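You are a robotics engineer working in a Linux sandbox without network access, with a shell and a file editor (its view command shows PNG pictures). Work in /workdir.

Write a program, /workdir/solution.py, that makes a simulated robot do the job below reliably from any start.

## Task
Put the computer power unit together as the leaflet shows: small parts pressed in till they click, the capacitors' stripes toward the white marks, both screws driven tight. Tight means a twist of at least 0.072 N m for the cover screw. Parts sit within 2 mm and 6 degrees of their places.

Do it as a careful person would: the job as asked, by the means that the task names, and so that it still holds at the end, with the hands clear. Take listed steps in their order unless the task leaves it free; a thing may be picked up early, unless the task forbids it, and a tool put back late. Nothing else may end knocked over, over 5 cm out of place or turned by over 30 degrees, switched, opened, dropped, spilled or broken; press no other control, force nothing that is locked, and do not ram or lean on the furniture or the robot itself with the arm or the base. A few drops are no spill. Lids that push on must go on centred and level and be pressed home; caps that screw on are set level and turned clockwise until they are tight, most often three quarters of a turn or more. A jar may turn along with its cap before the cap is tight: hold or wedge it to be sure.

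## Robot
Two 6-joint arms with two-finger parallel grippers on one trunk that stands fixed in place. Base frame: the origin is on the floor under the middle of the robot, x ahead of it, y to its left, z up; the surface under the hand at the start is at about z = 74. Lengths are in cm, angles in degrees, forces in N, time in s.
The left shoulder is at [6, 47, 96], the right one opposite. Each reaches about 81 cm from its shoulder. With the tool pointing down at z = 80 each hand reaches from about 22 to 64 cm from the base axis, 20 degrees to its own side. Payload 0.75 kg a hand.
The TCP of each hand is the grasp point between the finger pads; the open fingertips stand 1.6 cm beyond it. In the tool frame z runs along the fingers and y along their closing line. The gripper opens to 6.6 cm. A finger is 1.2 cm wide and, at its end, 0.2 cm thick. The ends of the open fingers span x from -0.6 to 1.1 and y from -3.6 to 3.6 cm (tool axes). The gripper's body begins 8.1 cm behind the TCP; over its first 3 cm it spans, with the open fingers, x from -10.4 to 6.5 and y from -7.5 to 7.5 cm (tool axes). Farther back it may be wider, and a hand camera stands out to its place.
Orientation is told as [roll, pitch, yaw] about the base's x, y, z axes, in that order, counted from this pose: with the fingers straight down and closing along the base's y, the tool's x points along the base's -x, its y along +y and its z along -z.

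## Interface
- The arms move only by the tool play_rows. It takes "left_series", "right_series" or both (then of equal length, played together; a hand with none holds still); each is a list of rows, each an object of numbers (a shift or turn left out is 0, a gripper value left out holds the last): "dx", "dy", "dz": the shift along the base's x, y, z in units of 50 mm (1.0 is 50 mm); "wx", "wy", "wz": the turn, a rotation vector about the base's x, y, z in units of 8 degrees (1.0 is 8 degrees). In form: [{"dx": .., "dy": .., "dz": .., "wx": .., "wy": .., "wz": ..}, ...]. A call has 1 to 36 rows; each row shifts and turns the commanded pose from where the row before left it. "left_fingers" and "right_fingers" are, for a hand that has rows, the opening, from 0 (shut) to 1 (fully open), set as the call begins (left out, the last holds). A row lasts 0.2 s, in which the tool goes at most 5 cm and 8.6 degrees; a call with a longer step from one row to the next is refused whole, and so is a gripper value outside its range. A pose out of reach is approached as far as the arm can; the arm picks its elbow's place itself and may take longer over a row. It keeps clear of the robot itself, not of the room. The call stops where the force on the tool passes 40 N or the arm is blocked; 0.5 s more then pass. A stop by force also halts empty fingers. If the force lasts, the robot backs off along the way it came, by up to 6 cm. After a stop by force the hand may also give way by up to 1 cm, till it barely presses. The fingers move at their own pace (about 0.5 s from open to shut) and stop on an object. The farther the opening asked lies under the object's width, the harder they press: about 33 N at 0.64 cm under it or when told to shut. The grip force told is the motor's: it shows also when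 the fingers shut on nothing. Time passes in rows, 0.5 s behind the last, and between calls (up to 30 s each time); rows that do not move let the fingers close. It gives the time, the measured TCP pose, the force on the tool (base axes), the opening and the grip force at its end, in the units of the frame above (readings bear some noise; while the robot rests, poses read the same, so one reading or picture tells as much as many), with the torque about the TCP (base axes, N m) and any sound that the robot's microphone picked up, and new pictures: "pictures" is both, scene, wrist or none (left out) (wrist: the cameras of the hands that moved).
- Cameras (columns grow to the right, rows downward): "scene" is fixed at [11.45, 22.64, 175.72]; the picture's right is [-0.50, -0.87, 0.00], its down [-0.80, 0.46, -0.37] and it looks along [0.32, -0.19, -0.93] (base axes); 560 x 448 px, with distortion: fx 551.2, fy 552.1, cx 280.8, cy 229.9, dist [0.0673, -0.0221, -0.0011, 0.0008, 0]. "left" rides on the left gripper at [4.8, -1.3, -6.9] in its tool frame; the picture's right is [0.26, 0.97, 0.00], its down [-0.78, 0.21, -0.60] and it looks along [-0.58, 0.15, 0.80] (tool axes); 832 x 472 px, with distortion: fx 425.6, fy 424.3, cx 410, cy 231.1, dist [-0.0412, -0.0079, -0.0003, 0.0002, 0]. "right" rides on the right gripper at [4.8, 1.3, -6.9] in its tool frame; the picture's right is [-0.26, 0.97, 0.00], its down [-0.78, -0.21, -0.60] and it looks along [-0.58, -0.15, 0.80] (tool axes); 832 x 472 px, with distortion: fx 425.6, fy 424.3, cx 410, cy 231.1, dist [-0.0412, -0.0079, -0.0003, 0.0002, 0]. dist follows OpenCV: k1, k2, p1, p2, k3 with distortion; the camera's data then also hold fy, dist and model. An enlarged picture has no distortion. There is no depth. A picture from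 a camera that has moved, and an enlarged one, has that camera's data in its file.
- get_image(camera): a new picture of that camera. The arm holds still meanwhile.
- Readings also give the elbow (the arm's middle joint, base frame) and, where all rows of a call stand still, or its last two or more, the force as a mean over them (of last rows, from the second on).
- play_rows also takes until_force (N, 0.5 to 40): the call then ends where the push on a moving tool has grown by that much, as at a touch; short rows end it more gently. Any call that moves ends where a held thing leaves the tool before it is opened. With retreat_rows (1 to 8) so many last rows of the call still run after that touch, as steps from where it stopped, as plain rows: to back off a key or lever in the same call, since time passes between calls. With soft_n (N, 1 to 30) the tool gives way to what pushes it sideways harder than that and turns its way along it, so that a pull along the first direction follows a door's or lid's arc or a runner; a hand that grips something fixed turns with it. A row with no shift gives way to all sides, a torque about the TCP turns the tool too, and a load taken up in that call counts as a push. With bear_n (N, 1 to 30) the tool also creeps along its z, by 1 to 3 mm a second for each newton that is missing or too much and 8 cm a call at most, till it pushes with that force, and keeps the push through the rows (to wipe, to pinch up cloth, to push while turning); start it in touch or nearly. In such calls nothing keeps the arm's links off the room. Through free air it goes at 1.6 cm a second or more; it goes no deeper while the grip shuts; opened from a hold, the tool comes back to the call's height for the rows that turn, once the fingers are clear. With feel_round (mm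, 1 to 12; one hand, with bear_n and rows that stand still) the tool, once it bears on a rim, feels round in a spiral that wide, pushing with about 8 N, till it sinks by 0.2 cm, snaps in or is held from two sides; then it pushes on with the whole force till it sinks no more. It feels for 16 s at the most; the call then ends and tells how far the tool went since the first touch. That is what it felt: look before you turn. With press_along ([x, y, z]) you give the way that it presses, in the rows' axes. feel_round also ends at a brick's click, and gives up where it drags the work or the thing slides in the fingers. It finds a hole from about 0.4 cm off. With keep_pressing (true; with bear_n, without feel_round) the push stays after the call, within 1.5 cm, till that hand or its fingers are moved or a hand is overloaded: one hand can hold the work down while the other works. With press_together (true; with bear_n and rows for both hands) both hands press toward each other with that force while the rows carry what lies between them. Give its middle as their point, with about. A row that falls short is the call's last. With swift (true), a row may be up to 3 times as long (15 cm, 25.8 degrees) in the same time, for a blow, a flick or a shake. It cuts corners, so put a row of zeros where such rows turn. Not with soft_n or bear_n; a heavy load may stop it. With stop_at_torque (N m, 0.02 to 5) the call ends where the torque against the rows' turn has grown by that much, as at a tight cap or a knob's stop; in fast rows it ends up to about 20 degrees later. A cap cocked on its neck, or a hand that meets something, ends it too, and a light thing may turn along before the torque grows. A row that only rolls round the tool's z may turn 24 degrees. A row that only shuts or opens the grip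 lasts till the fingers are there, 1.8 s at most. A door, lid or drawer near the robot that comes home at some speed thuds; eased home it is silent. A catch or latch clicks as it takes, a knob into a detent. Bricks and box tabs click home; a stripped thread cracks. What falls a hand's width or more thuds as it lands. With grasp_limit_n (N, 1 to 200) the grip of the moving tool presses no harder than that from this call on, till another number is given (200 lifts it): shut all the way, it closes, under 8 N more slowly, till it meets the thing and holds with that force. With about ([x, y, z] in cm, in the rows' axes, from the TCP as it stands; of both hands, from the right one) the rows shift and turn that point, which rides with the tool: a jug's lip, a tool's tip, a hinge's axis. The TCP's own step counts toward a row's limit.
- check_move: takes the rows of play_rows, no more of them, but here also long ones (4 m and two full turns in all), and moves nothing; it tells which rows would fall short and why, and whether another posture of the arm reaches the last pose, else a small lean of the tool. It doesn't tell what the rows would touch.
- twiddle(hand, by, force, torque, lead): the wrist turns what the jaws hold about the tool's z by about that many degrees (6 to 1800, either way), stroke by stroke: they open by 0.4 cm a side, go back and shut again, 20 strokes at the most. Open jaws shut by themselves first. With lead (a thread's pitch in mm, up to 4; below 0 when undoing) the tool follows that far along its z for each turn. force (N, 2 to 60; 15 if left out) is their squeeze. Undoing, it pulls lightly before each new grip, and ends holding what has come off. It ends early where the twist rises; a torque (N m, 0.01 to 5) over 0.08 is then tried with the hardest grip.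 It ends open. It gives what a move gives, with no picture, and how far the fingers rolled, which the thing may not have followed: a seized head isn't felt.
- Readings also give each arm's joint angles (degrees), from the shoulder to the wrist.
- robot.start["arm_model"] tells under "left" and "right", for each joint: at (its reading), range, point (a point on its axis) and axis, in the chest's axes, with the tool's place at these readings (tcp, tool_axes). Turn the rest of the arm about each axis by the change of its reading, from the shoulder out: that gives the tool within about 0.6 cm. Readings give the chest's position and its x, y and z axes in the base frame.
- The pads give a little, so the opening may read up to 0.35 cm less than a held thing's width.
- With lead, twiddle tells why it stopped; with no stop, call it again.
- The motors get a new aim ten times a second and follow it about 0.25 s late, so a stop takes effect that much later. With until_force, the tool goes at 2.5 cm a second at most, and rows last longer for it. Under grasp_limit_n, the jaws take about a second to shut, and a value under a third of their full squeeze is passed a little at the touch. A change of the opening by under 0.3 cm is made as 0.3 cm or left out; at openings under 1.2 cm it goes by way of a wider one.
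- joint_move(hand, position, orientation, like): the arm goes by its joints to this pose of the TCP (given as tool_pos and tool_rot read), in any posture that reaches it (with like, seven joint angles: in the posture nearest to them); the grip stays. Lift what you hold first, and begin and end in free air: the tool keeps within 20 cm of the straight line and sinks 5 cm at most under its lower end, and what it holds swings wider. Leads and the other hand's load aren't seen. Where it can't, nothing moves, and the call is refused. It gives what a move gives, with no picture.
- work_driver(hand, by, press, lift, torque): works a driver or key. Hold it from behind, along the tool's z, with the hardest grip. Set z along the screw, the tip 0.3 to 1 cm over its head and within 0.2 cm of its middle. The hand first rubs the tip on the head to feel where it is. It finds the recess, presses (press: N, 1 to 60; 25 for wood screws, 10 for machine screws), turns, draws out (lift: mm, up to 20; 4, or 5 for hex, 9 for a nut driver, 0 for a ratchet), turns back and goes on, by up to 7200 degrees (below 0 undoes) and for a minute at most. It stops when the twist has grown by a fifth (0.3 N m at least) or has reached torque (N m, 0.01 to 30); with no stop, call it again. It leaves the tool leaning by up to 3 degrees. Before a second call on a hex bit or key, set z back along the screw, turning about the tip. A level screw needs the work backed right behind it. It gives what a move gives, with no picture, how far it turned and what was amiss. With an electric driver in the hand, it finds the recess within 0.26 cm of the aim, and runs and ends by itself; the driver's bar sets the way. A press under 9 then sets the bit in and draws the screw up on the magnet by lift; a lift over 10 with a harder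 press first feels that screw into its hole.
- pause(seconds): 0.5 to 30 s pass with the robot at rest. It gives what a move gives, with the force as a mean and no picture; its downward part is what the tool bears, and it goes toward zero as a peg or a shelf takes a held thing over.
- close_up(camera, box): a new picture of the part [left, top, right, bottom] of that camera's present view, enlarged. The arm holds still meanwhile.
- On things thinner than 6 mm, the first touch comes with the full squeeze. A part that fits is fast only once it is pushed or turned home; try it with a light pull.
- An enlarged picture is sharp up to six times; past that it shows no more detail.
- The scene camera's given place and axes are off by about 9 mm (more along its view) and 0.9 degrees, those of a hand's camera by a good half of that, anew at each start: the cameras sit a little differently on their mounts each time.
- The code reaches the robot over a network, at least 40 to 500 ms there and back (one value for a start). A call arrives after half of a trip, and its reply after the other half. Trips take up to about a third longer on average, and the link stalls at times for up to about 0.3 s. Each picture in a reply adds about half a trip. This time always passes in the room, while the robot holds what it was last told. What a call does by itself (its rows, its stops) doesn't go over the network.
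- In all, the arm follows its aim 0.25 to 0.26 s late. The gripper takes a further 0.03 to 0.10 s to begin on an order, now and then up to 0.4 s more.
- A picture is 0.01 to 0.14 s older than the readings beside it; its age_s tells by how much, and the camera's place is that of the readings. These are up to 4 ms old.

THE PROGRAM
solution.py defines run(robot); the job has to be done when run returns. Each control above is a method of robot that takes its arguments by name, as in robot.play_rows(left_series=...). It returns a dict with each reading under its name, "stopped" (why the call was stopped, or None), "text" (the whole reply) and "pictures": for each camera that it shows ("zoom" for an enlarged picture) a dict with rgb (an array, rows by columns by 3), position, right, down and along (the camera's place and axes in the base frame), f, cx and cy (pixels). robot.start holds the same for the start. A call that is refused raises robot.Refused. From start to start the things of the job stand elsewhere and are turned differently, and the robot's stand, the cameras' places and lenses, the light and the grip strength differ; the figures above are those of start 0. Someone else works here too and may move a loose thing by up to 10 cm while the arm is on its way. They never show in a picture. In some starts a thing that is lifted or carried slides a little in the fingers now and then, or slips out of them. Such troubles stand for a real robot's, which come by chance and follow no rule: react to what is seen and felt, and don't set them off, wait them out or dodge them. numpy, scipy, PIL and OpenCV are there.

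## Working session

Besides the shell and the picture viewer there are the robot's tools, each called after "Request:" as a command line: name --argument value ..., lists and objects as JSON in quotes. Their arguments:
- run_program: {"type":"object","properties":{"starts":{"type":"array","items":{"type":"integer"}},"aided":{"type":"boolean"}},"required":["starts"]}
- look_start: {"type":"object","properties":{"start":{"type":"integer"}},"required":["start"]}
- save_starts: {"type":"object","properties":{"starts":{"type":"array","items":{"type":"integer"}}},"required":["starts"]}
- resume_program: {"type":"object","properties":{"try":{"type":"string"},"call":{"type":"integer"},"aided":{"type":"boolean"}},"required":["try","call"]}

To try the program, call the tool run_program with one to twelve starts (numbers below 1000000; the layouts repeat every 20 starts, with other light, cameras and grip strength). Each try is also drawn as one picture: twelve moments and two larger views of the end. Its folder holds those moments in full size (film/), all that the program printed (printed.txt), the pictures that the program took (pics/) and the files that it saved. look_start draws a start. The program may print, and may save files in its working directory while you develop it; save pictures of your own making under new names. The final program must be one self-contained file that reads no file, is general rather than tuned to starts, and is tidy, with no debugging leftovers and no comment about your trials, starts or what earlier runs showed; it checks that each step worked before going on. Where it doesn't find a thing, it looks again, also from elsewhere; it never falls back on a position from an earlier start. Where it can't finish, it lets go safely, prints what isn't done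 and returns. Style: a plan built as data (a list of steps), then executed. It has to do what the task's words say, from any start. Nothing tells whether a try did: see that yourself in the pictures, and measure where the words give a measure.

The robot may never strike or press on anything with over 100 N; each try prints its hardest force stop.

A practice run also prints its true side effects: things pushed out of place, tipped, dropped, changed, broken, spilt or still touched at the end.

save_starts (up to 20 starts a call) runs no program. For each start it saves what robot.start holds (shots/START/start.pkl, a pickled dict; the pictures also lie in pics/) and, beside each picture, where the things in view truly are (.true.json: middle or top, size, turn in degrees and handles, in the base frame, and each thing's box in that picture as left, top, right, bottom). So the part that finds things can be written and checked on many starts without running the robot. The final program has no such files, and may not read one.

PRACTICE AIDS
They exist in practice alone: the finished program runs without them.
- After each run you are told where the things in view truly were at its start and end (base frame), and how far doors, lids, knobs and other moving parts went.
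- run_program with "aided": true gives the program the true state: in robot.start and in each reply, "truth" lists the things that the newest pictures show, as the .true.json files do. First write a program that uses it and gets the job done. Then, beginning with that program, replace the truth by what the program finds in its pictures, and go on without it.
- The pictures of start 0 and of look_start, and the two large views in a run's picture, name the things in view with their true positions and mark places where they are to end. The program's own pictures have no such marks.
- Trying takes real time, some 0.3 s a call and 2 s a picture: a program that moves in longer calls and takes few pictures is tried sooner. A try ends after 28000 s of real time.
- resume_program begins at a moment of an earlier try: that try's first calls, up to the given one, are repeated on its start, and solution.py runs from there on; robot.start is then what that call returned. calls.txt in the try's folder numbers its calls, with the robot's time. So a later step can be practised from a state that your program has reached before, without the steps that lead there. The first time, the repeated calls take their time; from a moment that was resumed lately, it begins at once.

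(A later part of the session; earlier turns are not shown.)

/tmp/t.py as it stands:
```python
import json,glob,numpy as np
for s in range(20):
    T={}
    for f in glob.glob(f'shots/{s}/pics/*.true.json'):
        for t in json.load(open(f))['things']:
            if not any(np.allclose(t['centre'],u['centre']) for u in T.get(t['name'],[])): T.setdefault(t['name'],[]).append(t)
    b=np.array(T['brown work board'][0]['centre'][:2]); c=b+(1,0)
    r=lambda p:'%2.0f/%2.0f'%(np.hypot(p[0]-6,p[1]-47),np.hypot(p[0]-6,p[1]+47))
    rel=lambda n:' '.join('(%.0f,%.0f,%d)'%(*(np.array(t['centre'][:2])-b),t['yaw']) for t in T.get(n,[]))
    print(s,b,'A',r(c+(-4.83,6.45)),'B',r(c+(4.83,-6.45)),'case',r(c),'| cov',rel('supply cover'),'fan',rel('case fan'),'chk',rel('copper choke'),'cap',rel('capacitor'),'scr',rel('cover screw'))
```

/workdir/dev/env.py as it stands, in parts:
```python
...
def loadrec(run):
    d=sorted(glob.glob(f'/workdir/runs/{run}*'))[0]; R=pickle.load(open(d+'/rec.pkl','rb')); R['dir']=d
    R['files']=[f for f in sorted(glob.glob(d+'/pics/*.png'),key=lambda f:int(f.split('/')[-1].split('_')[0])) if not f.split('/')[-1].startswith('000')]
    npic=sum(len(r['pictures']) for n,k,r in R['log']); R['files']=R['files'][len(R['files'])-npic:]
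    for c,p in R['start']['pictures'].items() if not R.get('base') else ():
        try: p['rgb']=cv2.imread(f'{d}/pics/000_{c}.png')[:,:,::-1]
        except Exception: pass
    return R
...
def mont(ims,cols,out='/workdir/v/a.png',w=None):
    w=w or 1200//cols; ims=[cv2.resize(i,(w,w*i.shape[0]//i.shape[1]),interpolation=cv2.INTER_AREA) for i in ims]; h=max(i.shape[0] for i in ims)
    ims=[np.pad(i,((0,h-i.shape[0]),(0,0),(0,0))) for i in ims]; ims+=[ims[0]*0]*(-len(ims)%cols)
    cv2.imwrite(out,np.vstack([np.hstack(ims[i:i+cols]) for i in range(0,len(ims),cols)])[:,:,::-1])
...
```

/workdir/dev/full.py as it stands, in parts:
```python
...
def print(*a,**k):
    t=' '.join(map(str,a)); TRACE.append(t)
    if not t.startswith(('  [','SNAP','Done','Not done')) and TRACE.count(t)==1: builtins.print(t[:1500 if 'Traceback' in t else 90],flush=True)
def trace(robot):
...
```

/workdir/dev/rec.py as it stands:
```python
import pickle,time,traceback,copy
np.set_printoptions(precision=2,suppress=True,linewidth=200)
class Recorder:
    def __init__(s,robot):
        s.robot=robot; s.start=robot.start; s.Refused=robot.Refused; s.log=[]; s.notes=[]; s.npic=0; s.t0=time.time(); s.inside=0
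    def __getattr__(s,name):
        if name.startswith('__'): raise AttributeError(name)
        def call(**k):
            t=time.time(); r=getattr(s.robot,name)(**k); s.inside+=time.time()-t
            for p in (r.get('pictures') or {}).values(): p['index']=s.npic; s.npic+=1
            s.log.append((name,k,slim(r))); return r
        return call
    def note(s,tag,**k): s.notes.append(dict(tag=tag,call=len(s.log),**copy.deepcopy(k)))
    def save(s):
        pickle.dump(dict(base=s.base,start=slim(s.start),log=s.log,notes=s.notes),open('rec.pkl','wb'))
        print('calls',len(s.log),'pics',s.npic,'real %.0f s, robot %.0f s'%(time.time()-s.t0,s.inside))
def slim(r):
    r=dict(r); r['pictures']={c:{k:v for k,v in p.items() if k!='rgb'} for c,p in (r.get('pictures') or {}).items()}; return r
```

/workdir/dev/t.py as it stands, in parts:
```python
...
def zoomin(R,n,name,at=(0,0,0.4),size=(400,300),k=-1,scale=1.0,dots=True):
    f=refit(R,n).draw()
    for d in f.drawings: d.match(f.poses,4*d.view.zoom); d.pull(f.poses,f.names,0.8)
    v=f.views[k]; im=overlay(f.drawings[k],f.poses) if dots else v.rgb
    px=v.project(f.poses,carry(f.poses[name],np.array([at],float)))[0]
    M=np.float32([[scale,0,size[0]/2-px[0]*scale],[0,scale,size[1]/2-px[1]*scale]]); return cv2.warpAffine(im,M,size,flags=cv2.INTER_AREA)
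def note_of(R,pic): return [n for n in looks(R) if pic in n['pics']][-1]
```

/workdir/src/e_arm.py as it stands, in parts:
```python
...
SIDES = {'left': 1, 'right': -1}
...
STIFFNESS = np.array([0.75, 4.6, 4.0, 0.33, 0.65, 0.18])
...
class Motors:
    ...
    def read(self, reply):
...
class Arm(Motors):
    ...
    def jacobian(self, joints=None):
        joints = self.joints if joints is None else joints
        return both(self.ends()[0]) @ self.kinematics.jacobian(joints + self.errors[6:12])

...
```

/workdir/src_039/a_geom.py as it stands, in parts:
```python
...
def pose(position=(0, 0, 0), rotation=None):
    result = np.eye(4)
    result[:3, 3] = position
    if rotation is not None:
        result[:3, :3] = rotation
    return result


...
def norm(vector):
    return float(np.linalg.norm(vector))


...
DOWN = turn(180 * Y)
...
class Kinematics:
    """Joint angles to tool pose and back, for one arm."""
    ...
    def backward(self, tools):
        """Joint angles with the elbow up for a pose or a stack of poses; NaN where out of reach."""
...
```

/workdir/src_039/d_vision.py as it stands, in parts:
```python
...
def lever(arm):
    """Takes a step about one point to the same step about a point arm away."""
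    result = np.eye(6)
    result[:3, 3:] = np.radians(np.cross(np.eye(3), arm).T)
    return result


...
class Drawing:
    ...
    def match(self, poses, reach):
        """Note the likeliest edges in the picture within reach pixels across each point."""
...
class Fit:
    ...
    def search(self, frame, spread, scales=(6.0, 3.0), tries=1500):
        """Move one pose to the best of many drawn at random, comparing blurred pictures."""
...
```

```bash
cd /workdir && export OMP_NUM_THREADS=1 OPENBLAS_NUM_THREADS=1 && rm -f v/a.png && cat > /tmp/a.py <<'E'
exec(open('/workdir/dev/t.py').read())
R=loadrec('043_start38')
ims=[]
for p in (182,183,184,186):
    n=note_of(R,p); ims.append(zoomin(R,n,'capacitor 2',(0,0,2),(560,420),-1,0.75,dots=p!=183))
mont(ims,2)
for i in range(580,599):
    n,k,r=R['log'][i]
    if 'left_tool_pos' in r: print(i+1,n,len(k.get('left_series',[])),np.array(r['left_tool_pos']),np.array(r['left_tool_rot']),'F',np.array(r.get('left_mean force',r['left_force'])).round(),r['left_gripper_width'],r['stopped'])
E
python3 /tmp/a.py; ls v/a.png
```

```text
581 play_rows 4 [51.81  3.29 81.16] [ -0.4  24.4 179.1] F [ 11. -12.  -4.] 2.06 None
582 play_rows 4 [51.84  3.27 80.87] [ -0.3  24.5 179.4] F [ 1. -1.  2.] 2.06 None
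583 play_rows 4 [51.76  3.25 80.41] [ -0.3  24.5 179.6] F [-3.  4.  2.] 2.06 None
584 play_rows 4 [51.8   3.21 80.39] [ -0.2  24.6 179.9] F [-13.  16.   6.] 2.06 None
585 play_rows 4 [51.82  3.19 80.39] [ -0.2  24.7 179.7] F [-4.  3.  8.] 2.06 None
586 play_rows 4 [51.84  3.2  80.36] [   0.1   24.6 -179.9] F [ 8. -9. 11.] 2.06 None
588 play_rows 3 [51.84  3.2  80.37] [   0.1   24.6 -180. ] F [ 7. -8. 10.] 2.06 None
589 play_rows 3 [51.84  3.22 80.37] [   0.2   24.1 -179.7] F [-0.  2. 13.] 2.06 None
590 play_rows 3 [51.86  3.26 80.33] [   0.5   23.8 -179.2] F [ 1.  1. 18.] 2.06 None
591 play_rows 3 [51.9   3.38 80.27] [   1.    23.2 -178.6] F [ 5. -3. 20.] 2.06 None
592 play_rows 3 [51.89  3.43 80.17] [   1.1   23.  -178.5] F [ 9. -7. 25.] 2.06 None
593 play_rows 3 [51.66  3.43 79.74] [   1.6   22.2 -178.1] F [ 15. -13.  27.] 2.06 None
594 play_rows 11 [51.52  3.19 79.9 ] [ -0.3  23.8 179.8] F [-14.  15.   2.] 2.06 None
595 play_rows 2 [51.59  3.15 79.97] [ -0.3  23.9 179.8] F [-14.  16.   2.] 2.06 None
597 play_rows 4 [51.64  3.18 80.03] [ -0.4  24.  179.6] F [-13.  15.   2.] 2.85 None
598 play_rows 11 [51.55  3.3  82.63] [ -0.8  23.8 179.5] F [ 5. -6. -4.] 2.85 None
599 play_rows 36 [51.99  4.08 87.19] [ -8.  -14.7  11. ] F [-4.  3.  2.] 2.55 None
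v/a.png
```

View /workdir/v/a.png

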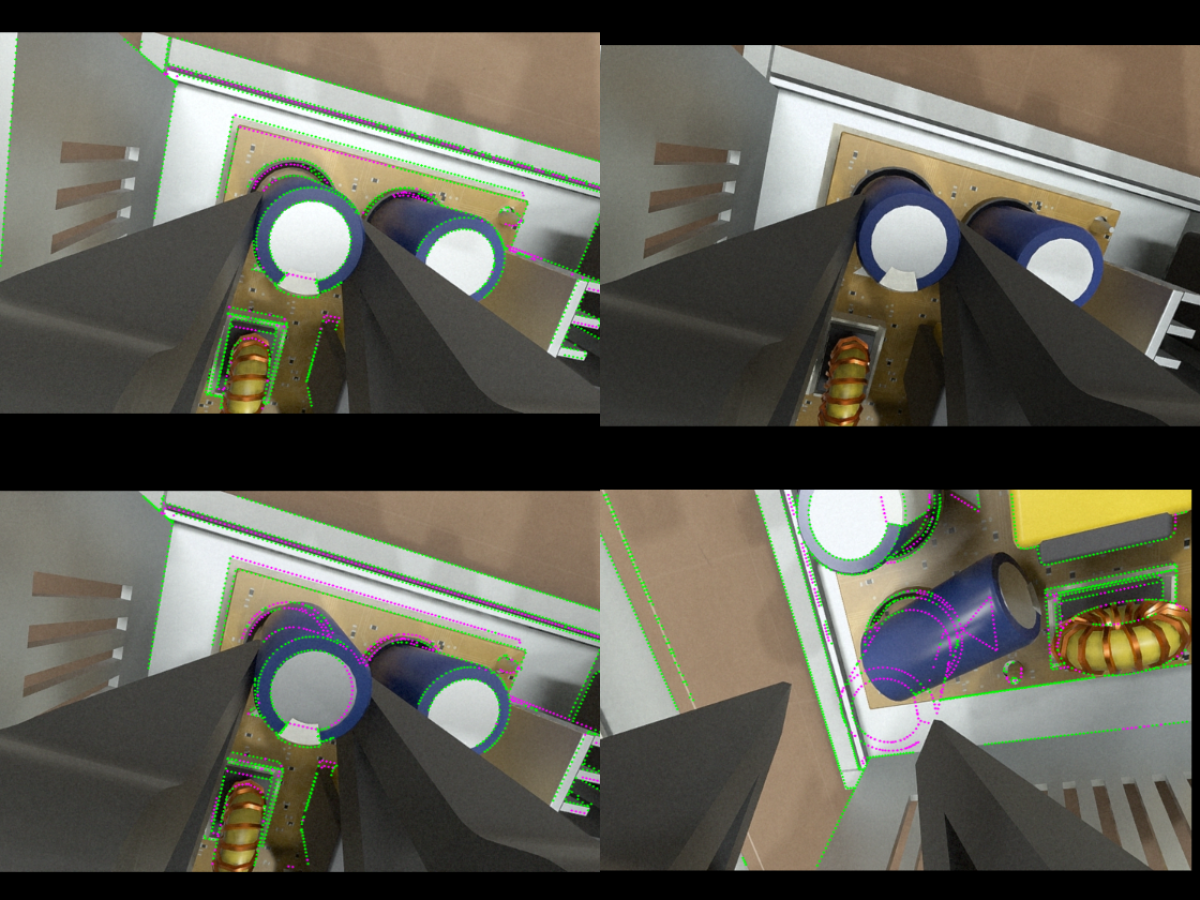

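```bash
cd /workdir && export OMP_NUM_THREADS=1 OPENBLAS_NUM_THREADS=1 && rm -f v/a.png && cat > /tmp/a.py <<'E'
exec(open('/workdir/dev/t.py').read())
R=loadrec('043_start38')
n=note_of(R,183)
ims=[zoomin(R,n,'capacitor 2',(0,0,0.5),(600,420),-1,3.0,dots=d) for d in (False,True)]
mont(ims,2)
E
python3 /tmp/a.py; grep -n "RINGS\b.*=\|flared_ring" src/c_models.py | head; sed -n '/def capacitor_solids/,/^def /p' src/c_models.py; python3 dev/ins.py 043 | grep -i "capac" | cut -c1-200
```

```text
8:RINGS = [(4.35, 2.67), (4.35, -0.84)]
13:SPARE_RINGS = [(-5.99, 13.96), (-5.99, 19.97)]
20:def flared_ring(at, foot, top, height, paint):
54:        solids += flared_ring(at, (1.16, 1.35), (1.3, 1.43), 0.4, 'grey')
59:        solids += flared_ring(at, (0.22, 0.51), (0.22, 0.66), 0.64, 'grey')
60:    solids += flared_ring(DRIVER_STAND, (0.59, 1.29), (0.76, 1.3), 7.54, 'grey')
94:        solids += flared_ring((x, y), (1.19, 1.32), (1.24, 1.36), 0.47, 'black')
def capacitor_solids():
    profile = [(0, 0), (0.99, 0), (1.08, 0.1), (1.08, 3.89), (1.03, 3.99), (0, 3.99)]
    arc = [turn(angle * Z) @ -X for angle in np.linspace(-23.5, 23.5, 5)]
    stripe = [radius * way + z * Z for way in arc for radius, z in ((1.110, 0.3), (1.110, 4.030), (0.76, 0.3), (0.76, 4.030))]
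    return lathe(profile, 'blue', sides=32) + dot(0, 0, 4.01, 0.79, 'silver') + hull(stripe, 'grey')


def fan_solids():
```

View /workdir/v/a.png

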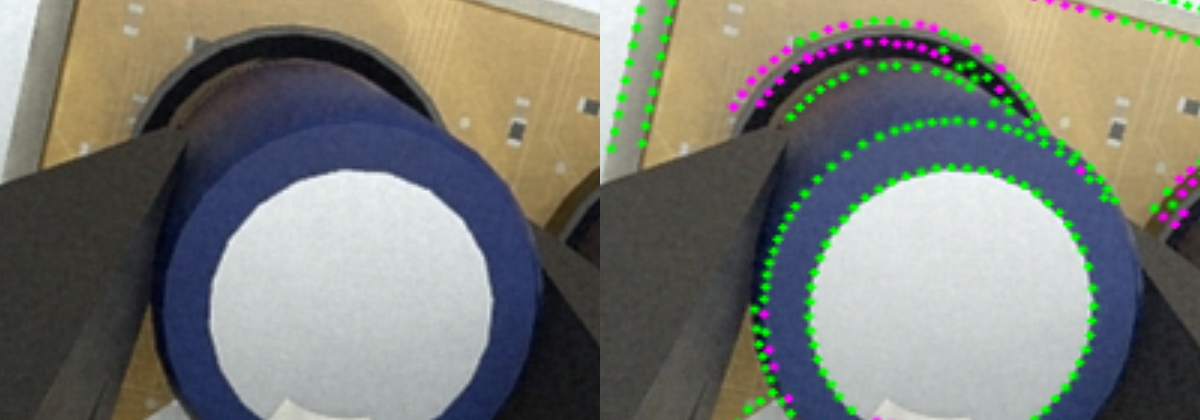

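```bash
cd /workdir && cat dev/ins.py; python3 dev/ins.py 043 | cut -c1-220 | head -90
```

```text
import re,sys,glob
SEAT={'fuse':(-5.29,2.01,2.15),'choke':(-0.57,3.60,1.16),'card':(-3.38,-0.29,1.23),'capacitor 1':(4.35,-0.2,1.16),'capacitor 2':(4.35,3.31,1.16),'screw':(4.83,6.47,7.77),'board':(0,.64,1.08),'fan':(-2.2,-5.99,.25),'cover':(0,0,.73)}
for d in sorted(glob.glob('/workdir/runs/%s*'%sys.argv[1])):
    L=open(d+'/trace.txt').read().split('\n'); out=d[-7:]+':'; last=None
    for i,l in enumerate(L):
        if 'touch left' in l:
            m=re.search(r'look .*? (\w+(?: [12])?) ([\d.]+)/\d+ \((\S+) (\S+) (\S+)\|.*ray \[(.*?)\]',L[i+1]) or re.search(r'look .*? (\w+(?: [12])?) ([\d.]+)/\d+ \((\S+) (\S+) (\S+)\|.*ray \[(.*?)\]',L[i+2])
            if not m: out+=' push'; continue
            n=m[1]; s=SEAT.get(n) or SEAT[n.split()[0]]; p=[float(m[k]) for k in (3,4,5)]
            if n.startswith('screw'): s=(s[0]*(1 if p[0]>0 else -1),s[1]*(1 if p[1]>0 else -1),s[2])
            if n in('board','cover','fan') and len(sys.argv)<3: continue
            if n!=last: out+=' |%s%s r%.0f'%(n[:2],n[-1] if n[-1] in '12' else '',__import__('math').degrees(__import__('math').acos(-float(m[6].split()[2])))); last=n
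            out+=' %.2f'%(p[2]-s[2])
        if 'pressed' in l and last and last[:2] not in('bo','co','fa','sc'): out+='!' if l.endswith('1') else '?'
    print(out)
start32: |fu r31 0.29! |ch r26 0.16! |ca r11 0.04! |ca1 r8 0.03! |ca2 r8 0.09!? push?? |sc1 r57 0.14 |sc2 r11 0.61 0.63 0.59 0.67 0.20
start33: |fu r27 0.48 0.10! |ch r20 -0.04! |ca r22 0.02! |ca1 r18 0.05! |ca2 r20 0.16!? push?? |sc1 r65 0.57 0.80 0.80 0.81 0.82 0.80 -0.06 |sc2 r8 0.58 -0.09
start34: |fu r27 0.30! |ch r37 0.37 0.37 0.20! |ca r22 0.45 0.08! |ca1 r24 0.03! |ca2 r23 -0.10!? push?? |sc1 r8 -0.03 |sc2 r68 0.82 -0.03
start35: |fu r36 0.46 0.32! |ch r16 0.05! |ca r14 -0.09! |ca1 r8 0.01! |ca2 r14 0.05!
start36: |fu r26 0.13! |ch r18 0.15! |ca r22 0.17! |ca1 r22 0.06! |ca2 r27 0.07!? push?? |sc1 r8 0.16 |sc2 r8 0.48 0.09
start37: |fu r24 0.05! |ch r16 0.40 0.03! |ca r14 0.01! |ca1 r0 -0.01! |ca2 r8 0.08!? push?? |sc1 r59 0.01 |sc2 r67 0.59 0.81 0.60 0.80 0.80 -0.04
start38: |fu r30 0.13! |ch r18 0.11! |ca r16 0.04! |ca1 r11 0.04! |ca2 r8 0.03?
start39: |fu r36 0.39 0.07! |ch r24 0.25! |ca r27 0.05! |ca1 r11 0.41 0.00! |ca2 r16 0.09!? push?? |sc1 r63 0.11 |sc2 r11 0.71 0.19
start40: |fu r38 0.43 0.49 0.34! |ch r20 0.20! |ca r18 0.00! |ca1 r30 0.12! |ca2 r23 0.07!? push?? |sc1 r61 0.78 0.18 |sc2 r11 -0.12
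start41: |fu r38 0.42 0.41 0.50 0.50 0.51 0.51! |ch r18 -0.06! |ca r18 0.51 0.02! |ca1 r20 -0.04! |ca2 r20 0.03!? push?? |sc1 r8 -0.06 |sc2 r26 0.80 0.85 0.83 0.83 0.15
start42: |fu r28 0.15! |ch r18 0.13! |ca r20 0.53 0.05! |ca1 r28 0.07! |ca2 r22 0.10!? push?? |sc1 r14 0.98 0.98 0.97 0.10 |sc2 r87 -0.12
start43: |fu r35 0.39 0.51 0.73 0.67 0.62 0.48! |ch r24 0.12! |ca r16 0.38! |ca1 r11 0.03! |ca2 r16 0.06!? push?? |sc1 r63 0.17 |sc2 r8 -0.10 0.85 0.10
```

```bash
cd /workdir && export OMP_NUM_THREADS=1 OPENBLAS_NUM_THREADS=1 && cat > /tmp/a.py <<'E'
import re,glob,pickle
F=[0,5,10,15,20,25,30,42,54]
for d in sorted(glob.glob('/workdir/runs/043*')):
    L=open(d+'/trace.txt').read().split('\n'); out=d[-7:]; last=0; name=''
    for l in L:
        m=re.match(r'\s+\[(\d+) ',l)
        if not m: continue
        c=int(m[1])
        if 'look' in l:
            last=c; k=re.search(r'reg \S+ (\w+(?: [12])?) \S+ \((\S+) (\S+) (\S+)\|(\S+) (\S+) (\S+)\)',l)
            if k: name=k[1]; info=k.groups()[1:]
        if 'touch left' in l: last=c
        if 'heard: snap' in l: out+=' | %s %d'%(name[:2]+name[-1],F[min(c-last,8)] if c-last<9 else -1)+(' (%s %s; %s %s %s)'%(info[0],info[1],*info[3:]) if name.startswith('cap') else '')
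    print(out)
E
python3 /tmp/a.py
```

```text
start32 | fue 10 | che 20 | cad -1 | ca1 20 (4.31 -0.32; 1 3 1) | ca2 25 (4.32 3.18; -1 0 3)
start33 | fue -1 | che 15 | cad 54 | ca1 30 (4.35 -0.30; 1 1 1) | ca2 20 (4.31 3.34; 0 0 -0)
start34 | fue 15 | che 25 | cad 10 | ca1 20 (4.34 -0.34; 0 1 -1) | ca2 30 (4.49 3.05; 0 -1 0)
start35 | fue 15 | che 15 | cad -1 | ca1 30 (4.34 -0.28; 0 -0 0) | ca2 15 (4.30 3.18; -0 -0 1)
start36 | fue -1 | che 30 | cad 5 | ca1 10 (4.28 -0.26; 1 2 -0) | ca2 25 (4.35 3.12; -2 2 0)
start37 | fue -1 | che 30 | cad -1 | ca1 25 (4.29 -0.33; 0 1 0) | ca2 10 (4.36 3.09; -1 0 2)
start38 | fue 54 | che 15 | cad -1 | ca1 15 (4.31 -0.24; 0 3 0)
start39 | fue -1 | che 20 | cad -1 | ca1 20 (4.32 -0.28; 1 1 1) | ca2 20 (4.37 3.17; 0 0 1)
start40 | fue 10 | che 25 | cad -1 | ca1 25 (4.42 -0.26; 0 -0 0) | ca2 20 (4.52 3.24; 0 -1 0)
start41 | fue 20 | che 15 | cad -1 | ca1 20 (4.29 -0.27; 0 1 -0) | ca2 10 (4.39 3.21; -0 -0 1)
start42 | fue -1 | che 10 | cad -1 | ca1 30 (4.32 -0.26; 0 1 0) | ca2 25 (4.35 3.27; 0 1 -0)
start43 | fue 20 | che 10 | cad 54 | ca1 15 (4.35 -0.32; 1 -0 -0) | ca2 20 (4.36 3.15; -0 -0 0)
```

```bash
cd /workdir && export OMP_NUM_THREADS=1 OPENBLAS_NUM_THREADS=1 && cat > /tmp/a.py <<'E'
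exec(open('/workdir/dev/t.py').read())
import re,glob
for d in sorted(glob.glob('/workdir/runs/043*')):
    L=open(d+'/trace.txt').read().split('\n'); R=loadrec(d.split('/')[-1]); last=0; name=''
    for l in L:
        m=re.match(r'\s+\[(\d+) ',l)
        if not m: continue
        c=int(m[1])
        if 'look' in l:
            last=c; k=re.search(r'reg \S+ (\w+(?: [12])?) \S+ \(',l)
            if k: name=k[1]
        if 'touch left' in l: last=c
        if 'pressed' in l and (name.startswith('cap') or name=='choke'):
            rs=[(k,r) for n,k,r in R['log'][last-2:c-1] if n=='play_rows']
            s='left' if 'left_series' in rs[-1][0] else 'right'
            P=np.array([r[s+'_tool_pos'] for k,r in rs]); P-=P[0]
            lean=math.degrees(math.acos(-(Rotation.from_euler('xyz',rs[0][1][s+'_tool_rot'],degrees=True).as_matrix()@DOWN)[2,2]))
            print(d[-2:],name[:2]+name[-1],'L%2.0f'%lean,'grip %.0f'%rs[0][1][s+'_finger_force'],' '.join('%.2f/%.2f'%(norm(p[:2]),p[2]) for p in P[2:]),l[-1])
E
python3 /tmp/a.py
```

```text
32 che L 3 grip 33 0.01/-0.02 0.03/-0.05 0.14/-0.14 1
32 ca1 L21 grip 33 0.02/-0.01 0.13/-0.01 0.25/-0.21 1
32 ca2 L21 grip 33 0.04/-0.02 0.05/-0.03 0.09/-0.06 0.14/-0.13 1
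33 che L 6 grip 33 0.02/-0.03 0.02/-0.14 1
33 ca1 L 9 grip 33 0.01/0.00 0.01/-0.01 0.06/-0.03 0.12/-0.08 0.16/-0.39 1
33 ca2 L 4 grip 33 0.01/-0.03 0.02/-0.05 0.07/-0.19 1
34 che L14 grip 32 0.01/-0.23 0.04/-0.27 0.06/-0.34 0.10/-0.50 1
34 ca1 L 2 grip 34 0.01/-0.01 0.01/-0.02 0.04/-0.18 1
34 ca2 L 2 grip 33  1
35 che L 7 grip 33 0.01/-0.01 0.06/-0.15 1
35 ca1 L16 grip 33 0.02/-0.01 0.06/-0.03 0.16/-0.06 0.24/-0.14 0.27/-0.35 1
35 ca2 L 8 grip 33 0.01/-0.01 0.05/-0.11 1
36 che L 7 grip 32 0.01/-0.01 0.02/-0.03 0.08/-0.12 0.09/-0.17 0.02/-0.46 1
36 ca1 L 1 grip 33 0.09/-0.11 1
36 ca2 L 8 grip 33 0.01/-0.05 0.01/-0.09 0.04/-0.21 0.04/-0.23 1
37 che L 6 grip 32 0.01/-0.02 0.02/-0.04 0.04/-0.08 0.04/-0.09 0.08/-0.18 1
37 ca1 L25 grip 33 0.02/-0.02 0.04/-0.03 0.12/-0.13 0.19/-0.33 1
37 ca2 L23 grip 33 0.11/-0.08 1
38 che L11 grip 33 0.00/0.00 0.09/-0.10 1
38 ca1 L24 grip 33 0.09/-0.01 0.16/-0.10 1
38 ca2 L25 grip 33 0.02/0.01 0.06/-0.03 0.19/-0.09 0.24/-0.19 0.29/-0.62 0.32/-0.46 0
39 che L 2 grip 33 0.01/0.00 0.03/-0.01 0.10/-0.15 1
39 ca1 L15 grip 33 0.02/0.00 0.07/0.00 0.23/-0.17 1
39 ca2 L 7 grip 34 0.01/-0.02 0.03/-0.04 0.13/-0.16 1
40 che L 8 grip 32 0.01/-0.01 0.02/-0.04 0.01/-0.16 0.17/-0.52 1
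40 ca1 L 8 grip 33 0.04/-0.05 0.04/-0.06 0.09/-0.06 0.06/-0.18 1
40 ca2 L 1 grip 33 0.01/-0.04 0.02/-0.07 0.09/-0.21 1
41 che L 4 grip 31 0.01/-0.01 0.07/-0.27 1
41 ca1 L 1 grip 31 0.00/-0.01 0.00/-0.03 0.07/-0.25 1
41 ca2 L 1 grip 31 0.03/-0.08 1
42 che L 9 grip 33 0.09/-0.12 1
42 ca1 L 8 grip 33 0.01/0.01 0.01/0.00 0.02/-0.01 0.07/-0.03 0.07/-0.18 1
42 ca2 L 4 grip 33 0.01/-0.03 0.02/-0.08 0.39/-0.42 0.49/-0.57 1
43 che L 2 grip 28 0.01/-0.04 1
43 ca1 L14 grip 27 0.02/0.01 0.07/-0.11 1
43 ca2 L 9 grip 27 0.04/0.01 0.08/-0.01 0.12/-0.12 1
```

```bash
cd /workdir && export OMP_NUM_THREADS=1 OPENBLAS_NUM_THREADS=1 && cat > /tmp/a.py <<'E'
exec(open('/workdir/dev/t.py').read())
import re,glob
F=[5,10,15,20,25,30]
for d in sorted(glob.glob('/workdir/runs/043*')):
    L=open(d+'/trace.txt').read().split('\n'); R=loadrec(d.split('/')[-1]); last=0; name=''
    for l in L:
        m=re.match(r'\s+\[(\d+) ',l)
        if not m: continue
        c=int(m[1])
        if 'look' in l:
            last=c; k=re.search(r'reg \S+ (\w+(?: [12])?) \S+ \(',l)
            if k: name=k[1]
        if 'touch left' in l: last=c
        if 'pressed' in l and name[:2] in('ca','ch','fu'):
            rs=[(k,r) for n,k,r in R['log'][last-2:c-1] if n=='play_rows']
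            s='left' if 'left_series' in rs[-1][0] else 'right'
            if len(rs)<6: continue
            K=Kinematics((6.0,47.0*SIDES[s],96.0),-SIDES[s])
            T=[pose(r[s+'_tool_pos'],Rotation.from_euler('xyz',r[s+'_tool_rot'],degrees=True).as_matrix()@DOWN) for k,r in rs]
            Q=[K.backward(t) for t in T]; i=min(len(rs)-2,5); f=F[i-1]
            J=lever(T[0][:3,:3]@np.array([.3,0,1.]))@K.jacobian(Q[0]); lead=-np.degrees(J[2])*f/100/STIFFNESS
            print(d[-2:],name[:2]+name[-1],f,'lead',lead[1:].round(1),'moved',(Q[i]-Q[0]).round(1),'F',np.round(rs[i][1].get(s+'_mean force',rs[i][1][s+'_force'])))
E
python3 /tmp/a.py
```

```text
32 ca2 20 lead [ 2.7  1.7  3.7  1.2 -0. ] moved [-0.4 -0.1  0.1  1.2  0.  -0. ] F [ 8. -6. 18.]
33 ca1 25 lead [ 3.3  2.   1.3  1.2 -0. ] moved [-0.1  0.1 -0.2  0.3  0.5 -0. ] F [-4.  6. 26.]
34 che 20 lead [ 2.   1.1  1.6 -1.2 -0. ] moved [-0.2  0.2  0.2  0.6 -0.8 -0.1] F [-2.  5. 20.]
35 ca1 25 lead [ 3.4  2.2  1.8  2.  -0. ] moved [-0.2 -0.   0.2  0.8  0.4 -0.1] F [-2.  4. 24.]
36 che 25 lead [ 2.7  1.6  1.4 -0.7  0. ] moved [-0.1  0.2 -0.   0.4 -0.3  0. ] F [-1.  2. 27.]
36 ca2 20 lead [ 2.3  1.4  1.4  0.2 -0. ] moved [-0.2  0.1  0.1  0.3 -0.3 -0.1] F [-0.  2. 19.]
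37 che 25 lead [3.3 2.  0.9 0.9 0. ] moved [-0.2  0.5 -0.8  0.5  0.7 -0.1] F [-8. 10. 23.]
37 ca1 20 lead [2.9 1.9 1.3 2.6 0. ] moved [-0.2  0.   0.1  0.8  0.2 -0.3] F [ 4. -4. 21.]
38 ca2 25 lead [3.5 2.2 5.  1.8 0. ] moved [-0.7  0.2 -0.4  2.   0.5 -0.4] F [ 9. -7. 25.]
40 che 20 lead [ 2.3  1.3  1.3 -0.7  0. ] moved [-0.1  0.   0.2  0.4 -0.4  0. ] F [ 2. -2. 24.]
40 ca1 20 lead [2.6 1.6 0.3 0.8 0. ] moved [ 0.  -0.1  0.2  0.  -0.1 -0.2] F [-2.  2. 22.]
42 ca1 25 lead [3.3 2.  1.2 0.8 0. ] moved [-0.   0.1 -0.2  0.1  0.3 -0.3] F [-6.  8. 25.]
42 ca2 20 lead [ 2.5  1.4  1.  -0.   0. ] moved [-0.4  0.3  0.1  0.  -0.3 -0.5] F [-4.  7. 23.]
```

```bash
cd /workdir && export OMP_NUM_THREADS=1 OPENBLAS_NUM_THREADS=1 && cat > /tmp/a.py <<'E'
exec(open('/workdir/dev/t.py').read())
import re,glob
A=[];B=[];W=[]
for d in sorted(glob.glob('/workdir/runs/043*')+glob.glob('/workdir/runs/039*')):
    try: L=open(d+'/trace.txt').read().split('\n')
    except: continue
    R=loadrec(d.split('/')[-1]); last=0; name=''
    for l in L:
        m=re.match(r'\s+\[(\d+) ',l)
        if not m: continue
        c=int(m[1])
        if 'look' in l or 'touch left' in l: last=c
        if 'pressed' in l and '043' in d:
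            rs=[(k,r) for n,k,r in R['log'][last:c-1] if n=='play_rows'][:6]
            if len(rs)<3: continue
            s='left' if 'left_series' in rs[-1][0] else 'right'
            K=Kinematics((6.0,47.0*SIDES[s],96.0),-SIDES[s])
            T=[pose(r[s+'_tool_pos'],Rotation.from_euler('xyz',r[s+'_tool_rot'],degrees=True).as_matrix()@DOWN) for k,r in rs]
            Q=[K.backward(t) for t in T]; J=K.jacobian(Q[0])
            def tau(r,q):
                J=K.jacobian(q); f=np.array(r.get(s+'_mean force',r[s+'_force'])); return np.degrees(J[:3].T@f)/100+J[3:].T@np.array(r[s+'_moment'])
            dc=np.zeros(6); t0=tau(rs[0][1],Q[0])
            for (k,r),q in zip(rs[1:-1],Q[1:-1]):
                step=np.array([[row.get(a,0) for a in ('dx','dy','dz','wx','wy','wz')] for row in k[s+'_series']]).sum(0)*np.repeat([5,8],3)
                dc=dc+np.linalg.solve(J,step)
                A.append(dc-(q-Q[0])); B.append(-(tau(r,q)-t0)); W.append((d[-2:],s,np.array(r[s+'_moment']),np.array(r.get(s+'_mean force',r[s+'_force']))))
A=np.array(A);B=np.array(B); print(len(A))
for j in range(6):
    k=A[:,j]@B[:,j]/(A[:,j]@A[:,j]); print(j+1,'K %.2f'%k,'rms lead %.2f'%A[:,j].std(),'res %.2f Nm'%(B[:,j]-k*A[:,j]).std())
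for st in sorted({w[0] for w in W}):
    m=np.array([w[0]==st for w in W]); print(st,m.sum(),np.array([A[m,j]@B[m,j]/(A[m,j]@A[m,j]) for j in range(6)]))
print(np.array([np.r_[w[2],w[3]] for w in W if w[0]=='38']))
E
python3 /tmp/a.py
```

```text
110
1 K 1.53 rms lead 0.11 res 0.31 Nm
2 K 4.29 rms lead 0.47 res 1.73 Nm
3 K 2.05 rms lead 0.63 res 3.00 Nm
4 K 0.82 rms lead 0.33 res 0.13 Nm
5 K 2.58 rms lead 0.41 res 1.51 Nm
6 K 0.11 rms lead 0.14 res 0.08 Nm
32 10 [1.24 5.51 3.77 0.95 3.93 0.58]
33 10 [-1.18  3.84  1.23  0.92  3.32 -0.56]
34 9 [-0.17  3.8   3.26  0.65  2.62  0.31]
35 8 [-1.09  4.45  3.14  0.59  2.72  0.04]
36 10 [ 3.61  4.    2.68  0.52 -0.4   0.04]
37 10 [0.53 5.1  2.26 0.85 2.33 0.26]
38 7 [2.37 4.17 1.13 0.98 1.46 0.08]
39 9 [-1.15  4.81  5.04  0.66  3.21  0.08]
40 11 [0.51 4.56 2.7  0.81 1.47 0.54]
41 8 [-4.25  3.6   1.47  0.81  0.93  0.13]
42 10 [ 1.25  3.18  0.51  0.68 -6.11 -0.13]
43 8 [4.65 3.78 1.2  0.54 5.68 0.34]
[[-0.26 -0.43  0.38 -6.65  5.    9.11]
 [ 0.07 -0.01  0.04  0.54 -0.87 11.99]
 [-0.3  -0.36  0.02  3.22 -2.99 11.37]
 [-0.12 -0.27 -0.01 -0.13  1.59 13.2 ]
 [ 0.05 -0.3  -0.07  1.23  0.84 17.5 ]
 [ 0.04 -0.34  0.    5.04 -2.96 20.3 ]
 [ 0.05 -0.24  0.08  8.97 -7.13 25.04]]
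```

```bash
cd /workdir && sed -n '/^class Fit/,$p' src/d_vision.py; cat > /tmp/a.py <<'E'
import re,glob,collections,numpy as np
S=collections.defaultdict(list)
for d in sorted(glob.glob('/workdir/runs/043*')):
    for l in open(d+'/trace.txt'):
        m=re.search(r'look \w+ reg \S+ (\w+)(?: [12])? ([\d.]+)/(\d+) .*ray',l)
        if m: S[m[1]].append(float(m[2]))
for k,v in S.items(): print(k,len(v),np.sort(v)[:12],np.percentile(v,[10,50]))
E
python3 /tmp/a.py
```

```text
class Fit:
    """Poses that best explain some views, given beliefs about the free ones."""

    def __init__(self, views, bodies, poses, beliefs):
        self.views, self.bodies, self.poses, self.beliefs = views, bodies, dict(poses), beliefs
        self.names = list(dict.fromkeys(belief.frame for belief in beliefs))
        self.drawings, self.spread = [], None

    def draw(self):
        self.drawings = [Drawing(view, self.bodies, self.poses) for view in self.views]
        return self

    def equations(self, blur=None):
        matrix, vector = np.zeros((6 * len(self.names),) * 2), np.zeros(6 * len(self.names))
        for belief in self.beliefs:
            miss, rows = belief_pull(belief, self.poses, self.names)
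            weighed = rows.T @ np.linalg.inv(belief.spread)
            matrix, vector = matrix + weighed @ rows, vector + weighed @ miss
        for drawing in self.drawings if blur else ():
            more = drawing.pull(self.poses, self.names, blur)
            matrix, vector = matrix + more[0], vector + more[1]
        return matrix, vector

    def move(self, step):
        for name, part in zip(self.names, step.reshape(-1, 6)):
            self.poses[name] = nudged(self.poses[name], part)

    def carry_along(self, frame, moved):
        """Put a frame at a new pose, together with the frames that rest on it."""
        change = moved @ inverse(self.poses[frame])
        for name in self.riders(frame):
            self.poses[name] = change @ self.poses[name]

    def riders(self, frame):
        return [frame] + [name for b in self.beliefs if b.parent == frame for name in self.riders(b.frame)]

    def settle(self, reach, finest=0.8):
        for drawing in self.drawings:
            drawing.match(self.poses, reach * drawing.view.zoom)
        for blur in np.geomspace(max(reach / 2.5, finest), max(finest, reach / 10), 8):
            matrix, vector = self.equations(blur)
            self.move(np.linalg.solve(matrix, vector))
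        self.spread = np.linalg.inv(matrix)
        return self

    def refine(self, *reaches):
        for reach in reaches:
            self.draw().settle(reach)
        return self

    def search(self, frame, spread, scales=(6.0, 3.0), tries=1500):
        """Move one pose to the best of many drawn at random, comparing blurred pictures."""
        random = np.random.default_rng(0)
        for scale in scales:
            probes = [self.probe(drawing, frame, scale) for drawing in self.draw().drawings]
            probes = [probe for probe in probes if len(probe[1])]
            if not probes:
                break
            weights = np.linalg.inv(spread)
            steps = random.multivariate_normal(np.zeros(6), spread, tries)
            steps[0] = 0
            for shrink in (0.3, 0.15, 0.07, 0.0):
                score = sum(self.likeness(steps, *probe) for probe in probes) / len(probes)
                score -= 0.002 * np.einsum('ij,jk,ik->i', steps, weights, steps)
                best = steps[np.argsort(-score)[:20]]
                steps = np.vstack([best, np.repeat(best, tries // 40, 0)])
                steps[20:] += shrink * random.multivariate_normal(np.zeros(6), spread, len(steps) - 20)
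            self.carry_along(frame, nudged(self.poses[frame], best[0]))
            spread = spread * 0.16
        return self

    def probe(self, drawing, frame, scale):
        def slopes(image):
            soft = cv2.GaussianBlur(cv2.resize(image, None, fx=0.5, fy=0.5, interpolation=cv2.INTER_AREA), (0, 0), scale / 2)
            slope = np.dstack([cv2.Sobel(soft, cv2.CV_32F, 1, 0), cv2.Sobel(soft, cv2.CV_32F, 0, 1)]) * scale / 8
            return slope / (np.linalg.norm(slope, axis=2, keepdims=True) + 0.06)

        world, local, at = drawing.locate(self.poses)
        share = sum(drawing.share(name) for name in self.riders(frame))
        drift = drawing.drift(self.poses, local) * share[:, None, None]
        motion = np.concatenate([drift, np.radians(np.cross((world - self.poses[frame][:3, 3])[:, None], drift))], 2)
        moving = np.flatnonzero((share != 0) & drawing.view.holds(at, 2))
        moving = moving[::max(1, len(moving) // 400)]
        expected = slopes(tones(drawing.image()))[tuple((at[moving, ::-1] / 2).astype(int).T)]
        seen = np.pad(slopes(drawing.view.tones), ((1, 1), (1, 1), (0, 0)))
        return seen, at[moving], motion[moving], expected * drawing.trust[moving, None]

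    @staticmethod
    def likeness(steps, seen, at, motion, expected):
        moved = (at.ravel() + steps @ motion.reshape(-1, 6).T).reshape(len(steps), -1, 2) / 2 + 1.25
        column = np.clip(moved[..., 0], 0, seen.shape[1] - 1).astype(int)
        row = np.clip(moved[..., 1], 0, seen.shape[0] - 1).astype(int)
        return np.einsum('ijk,jk->i', seen[row, column], expected) / max(np.square(expected).sum(), 1e-6)

    def support(self, *frames):
        """Which share of the edges of some frames' bodies (or of all) was found, and how many there are."""
        found = count = 0.0
        for drawing in self.drawings:
            mine = np.isin(drawing.frames, frames, invert=not frames)
            found += (drawing.trust * drawing.fit)[mine].sum()
            count += drawing.trust[mine].sum()
        return found / max(count, 1.0), count

    def belief(self, frame, parent='world'):
        """What is now known of a frame, relative to a parent."""
        mean = inverse(self.poses[parent]) @ self.poses[frame]
        rows = belief_pull(Belief(frame, parent, mean, None), self.poses, self.names)[1]
        return Belief(frame, parent, mean, rows @ self.spread @ rows.T)
board 99 [0.37 0.66 0.67 0.68 0.68 0.68 0.68 0.69 0.69 0.69 0.69 0.69] [0.69 0.72]
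fuse 78 [0.54 0.57 0.6  0.6  0.6  0.6  0.61 0.62 0.62 0.63 0.63 0.64] [0.62  0.705]
choke 99 [0.52 0.55 0.62 0.62 0.64 0.65 0.65 0.65 0.65 0.65 0.65 0.65] [0.65 0.74]
card 54 [0.57 0.62 0.63 0.63 0.63 0.65 0.66 0.67 0.67 0.67 0.67 0.67] [0.653 0.72 ]
capacitor 193 [0.6  0.61 0.61 0.61 0.61 0.64 0.67 0.67 0.68 0.69 0.69 0.69] [0.72 0.81]
fan 74 [0.36 0.37 0.4  0.45 0.46 0.47 0.47 0.5  0.5  0.54 0.54 0.55] [0.5  0.79]
cover 52 [0.71 0.73 0.74 0.74 0.74 0.74 0.75 0.75 0.75 0.75 0.76 0.76] [0.741 0.79 ]
screw 178 [0.35 0.37 0.54 0.57 0.6  0.63 0.64 0.69 0.71 0.73 0.74 0.74] [0.76 0.86]
driver 210 [0.54 0.68 0.71 0.72 0.73 0.74 0.74 0.74 0.74 0.77 0.77 0.77] [0.81 0.89]
```

```bash
cd /workdir && export OMP_NUM_THREADS=1 OPENBLAS_NUM_THREADS=1 && rm -f v/a.png && cat > /tmp/a.py <<'E'
exec(open('/workdir/dev/t.py').read())
R=loadrec('043_start35')
ims=[]
for p,d in ((167,1),(168,1),(168,0),(170,1)):
    n=note_of(R,p); ims.append(zoomin(R,n,'fan',(0,0,6),(640,380),-1,0.78,dots=d))
mont(ims,2)
E
python3 /tmp/a.py; awk '/SNAP s7/{f=1} /SNAP s8/{f=0} f' runs/043_start41/trace.txt | grep -E "look|Setback|PLAY|touch" | cut -c1-140;  sed -n '/def fan_solids/,/^def /p' src/c_models.py;  sed -n '/def case_solids/,/^def /p' src/c_models.py
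```

```text
  [640 t1072] look lw reg 0.87/148 pic 174
  [644 t1077] look lwz reg 0.87/241 fan 0.88/365 (2.06 37.28 -0.05|1 -0 174) pic 176
  [650 t1085] look lwz reg 0.88/97 fan 0.84/229 (2.07 37.27 -0.09|1 -0 174) pic 178
  [653 t1089] look lz reg 0.81/55 fan 0.92/127 (2.09 37.26 -0.09|1 -1 174) pic 179
  [660 t1100] look lz reg 0.74/18 fan 0.92/127 (1.87 37.25 2.71|1 0 174) ray [ 0.23  0.03 -0.97] pic 180
  [664 t1110] look lwz reg 0.74/1093 fan 0.81/216 (-2.24 -5.19 10.64|0 1 0) ray [-0.23 -0.05 -0.97] pic 182
  [667 t1114] look lz reg 0.74/607 fan 0.75/128 (-2.24 -5.63 8.83|0 1 0) ray [-0.23 -0.05 -0.97] pic 183
  [678 t1130] look lz reg 0.74/700 fan 0.50/141 (-2.32 -6.03 5.30|-0 0 0) ray [-0.22 -0.06 -0.97] pic 184
  [684 t1142] touch left [ 0.06 -0.03  0.01 -0.21 -0.19 -0.15] F [0.3 0.2 2.5]
  [685 t1142] look lz reg 0.79/560 fan 0.46/123 (-2.32 -5.94 1.62|0 0 0) ray [-0.22 -0.05 -0.97] pic 185
  [687 t1142] look lwz reg 0.79/1041 fan 0.45/219 (-2.24 -5.91 1.65|0 -1 0) ray [-0.22 -0.05 -0.97] pic 187
Setback: the fan has turned in the fingers.
  [692 t1161] look lwz reg 0.78/1687 fan 0.90/257 (-6.53 -10.72 1.86|-0 1 161) ray [ 0.24 -0.03 -0.97] pic 189
  [698 t1170] look lwz reg 0.80/2227 fan 0.66/267 (-6.58 -10.72 -0.05|1 0 160) pic 191
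  [701 t1174] look lw reg 0.76/981 pic 192
  [705 t1180] look lwz reg 0.81/941 fan 0.74/255 (-6.61 -10.72 -0.01|0 0 160) pic 194
  [711 t1187] look lwz reg 0.79/1073 fan 0.36/255 (-6.58 -10.71 0.01|0 0 160) pic 196
Setback: the fan is not where it was.
  [714 t1191] look lw reg 0.80/1029 pic 197
  [717 t1194] look lw reg 0.73/819 pic 198
  [720 t1198] look lw reg 0.73/1225 pic 199
  [724 t1203] look lw reg 0.79/238 pic 201
  [729 t1210] look lwz reg 0.81/703 fan 0.76/291 (-6.62 -10.72 -0.02|-0 0 -20) pic 204
  [735 t1219] look lwz reg 0.80/2066 fan 0.70/262 (-6.63 -10.74 -0.05|1 0 160) pic 206
  [738 t1224] look lz reg 0.80/1136 fan 0.85/151 (-6.60 -10.76 -0.04|1 1 160) pic 207
  [743 t1233] look lz reg 0.79/869 fan 0.90/150 (-6.49 -10.83 2.67|0 -0 159) ray [ 0.3  -0.05 -0.95] pic 208
  [747 t1243] look lwz reg 0.76/619 fan 0.75/213 (-2.35 -5.51 11.02|1 1 0) ray [-0.31 -0.04 -0.95] pic 210
  [750 t1247] look lz reg 0.73/482 fan 0.88/127 (-2.27 -5.47 8.83|0 0 -0) ray [-0.29 -0.05 -0.95] pic 211
  [761 t1263] look lz reg 0.76/577 fan 0.70/133 (-2.17 -6.08 5.62|-0 -0 0) ray [-0.29 -0.06 -0.96] pic 212
  [774 t1284] touch left [ 0.07 -0.03 -0.04 -0.47 -0.09 -0.39] F [-4.9  7.3  1.3]
  [775 t1284] look lz reg 0.75/513 fan 0.50/138 (-2.32 -5.96 1.65|1 0 0) ray [-0.3  -0.05 -0.95] pic 213
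  [777 t1284] look lwz reg 0.79/893 fan 0.57/215 (-2.03 -5.95 1.77|0 -2 1) ray [-0.28 -0.05 -0.96] pic 215
  [784 t1304] look lwz reg 0.82/1718 fan 0.90/138 (-2.19 -5.98 0.23|-0 -0 0) pic 217
  [795 t1321] touch left [ 0.13  0.2  -0.64 -0.41  0.03  0.49] F [-0.3  0.9 11.1]
  [804 t1330] look lwz reg 0.82/1984 fan 0.91/211 (-2.15 -6.05 0.22|-0 -0 0) pic 219
def fan_solids():
    outline = [(sx * (3.61 + 0.38 * np.cos(a)), y, 4.02 + sz * (3.61 + 0.38 * np.sin(a)))
               for sx in (-1, 1) for sz in (-1, 1) for a in np.linspace(0, np.pi / 2, 5) for y in (-1.26, 1.26)]
    return hull(outline, 'black') + placed(dot(0, 0, 1.31, 1.26, 'orange'), (0, 0, 4.09), -90 * X)


def cover_solids():
def case_solids():
    solids = box((-7.21, 7.21), (-7.3, 7.3), (0, 0.19), 'steel')
    outline = [(6.94, 0), (6.94, 7.72), (6.61, 8.31)]
    solids += twice(hull([(s * x, y, z) for x, z in outline for s in (-1, 1) for y in (7.29, 7.51)], 'steel'))
    solids += sheet_at((-6.52, 6.52), (-4.26, 5.53), 0.27, 'ivory')
    for x, y in BOARD_HOLES:
        peg = [(0.46, 0.32), (0.46, 0.92), (0.2, 0.92), (0.2, 1.52), (0.08, 1.87), (0, 1.87)]
        solids += lathe(peg, 'white', (x, y + BOARD_SEAT[1], 0), 12)
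    tab = placed(box((-0.9, 0.9), (-0.91, 0.82), (-0.200, 0), 'steel') + dot(0, 0, 0.01, 0.27, 'hole'), (0, 0, 8.29))
    solids += twice(placed(tab, (*SCREW_HOLE, 0)))
    guide = placed(leaf(1.38, [(4.11, 4.32, 0.14), (4.11, 4.32, 4.43), (4.2, 4.38, 4.92)], 'black'), (0, -0.01, 0))
    lip = leaf(0.53, [(1.44, 1.62, 0.23), (1.44, 1.62, 4.57), (1.5, 1.64, 4.97)], 'black')
    guide += placed(lip, (3.83, 0, 0), 90 * Z)
    solids += placed(guide + [(p * (-1, 1, 1), f[:, ::-1], c) for p, f, c in guide], (*FAN_SLOT, 0))
    solids += rounded_box((3.04, 6.2), (-7.75, -5.6), (2.04, 4.4), 0.19, 'black')
    return solids + box((3.84, 5.38), (-7.8, -7.53), (5.37, 6.38), 'red')


def board_solids():
```

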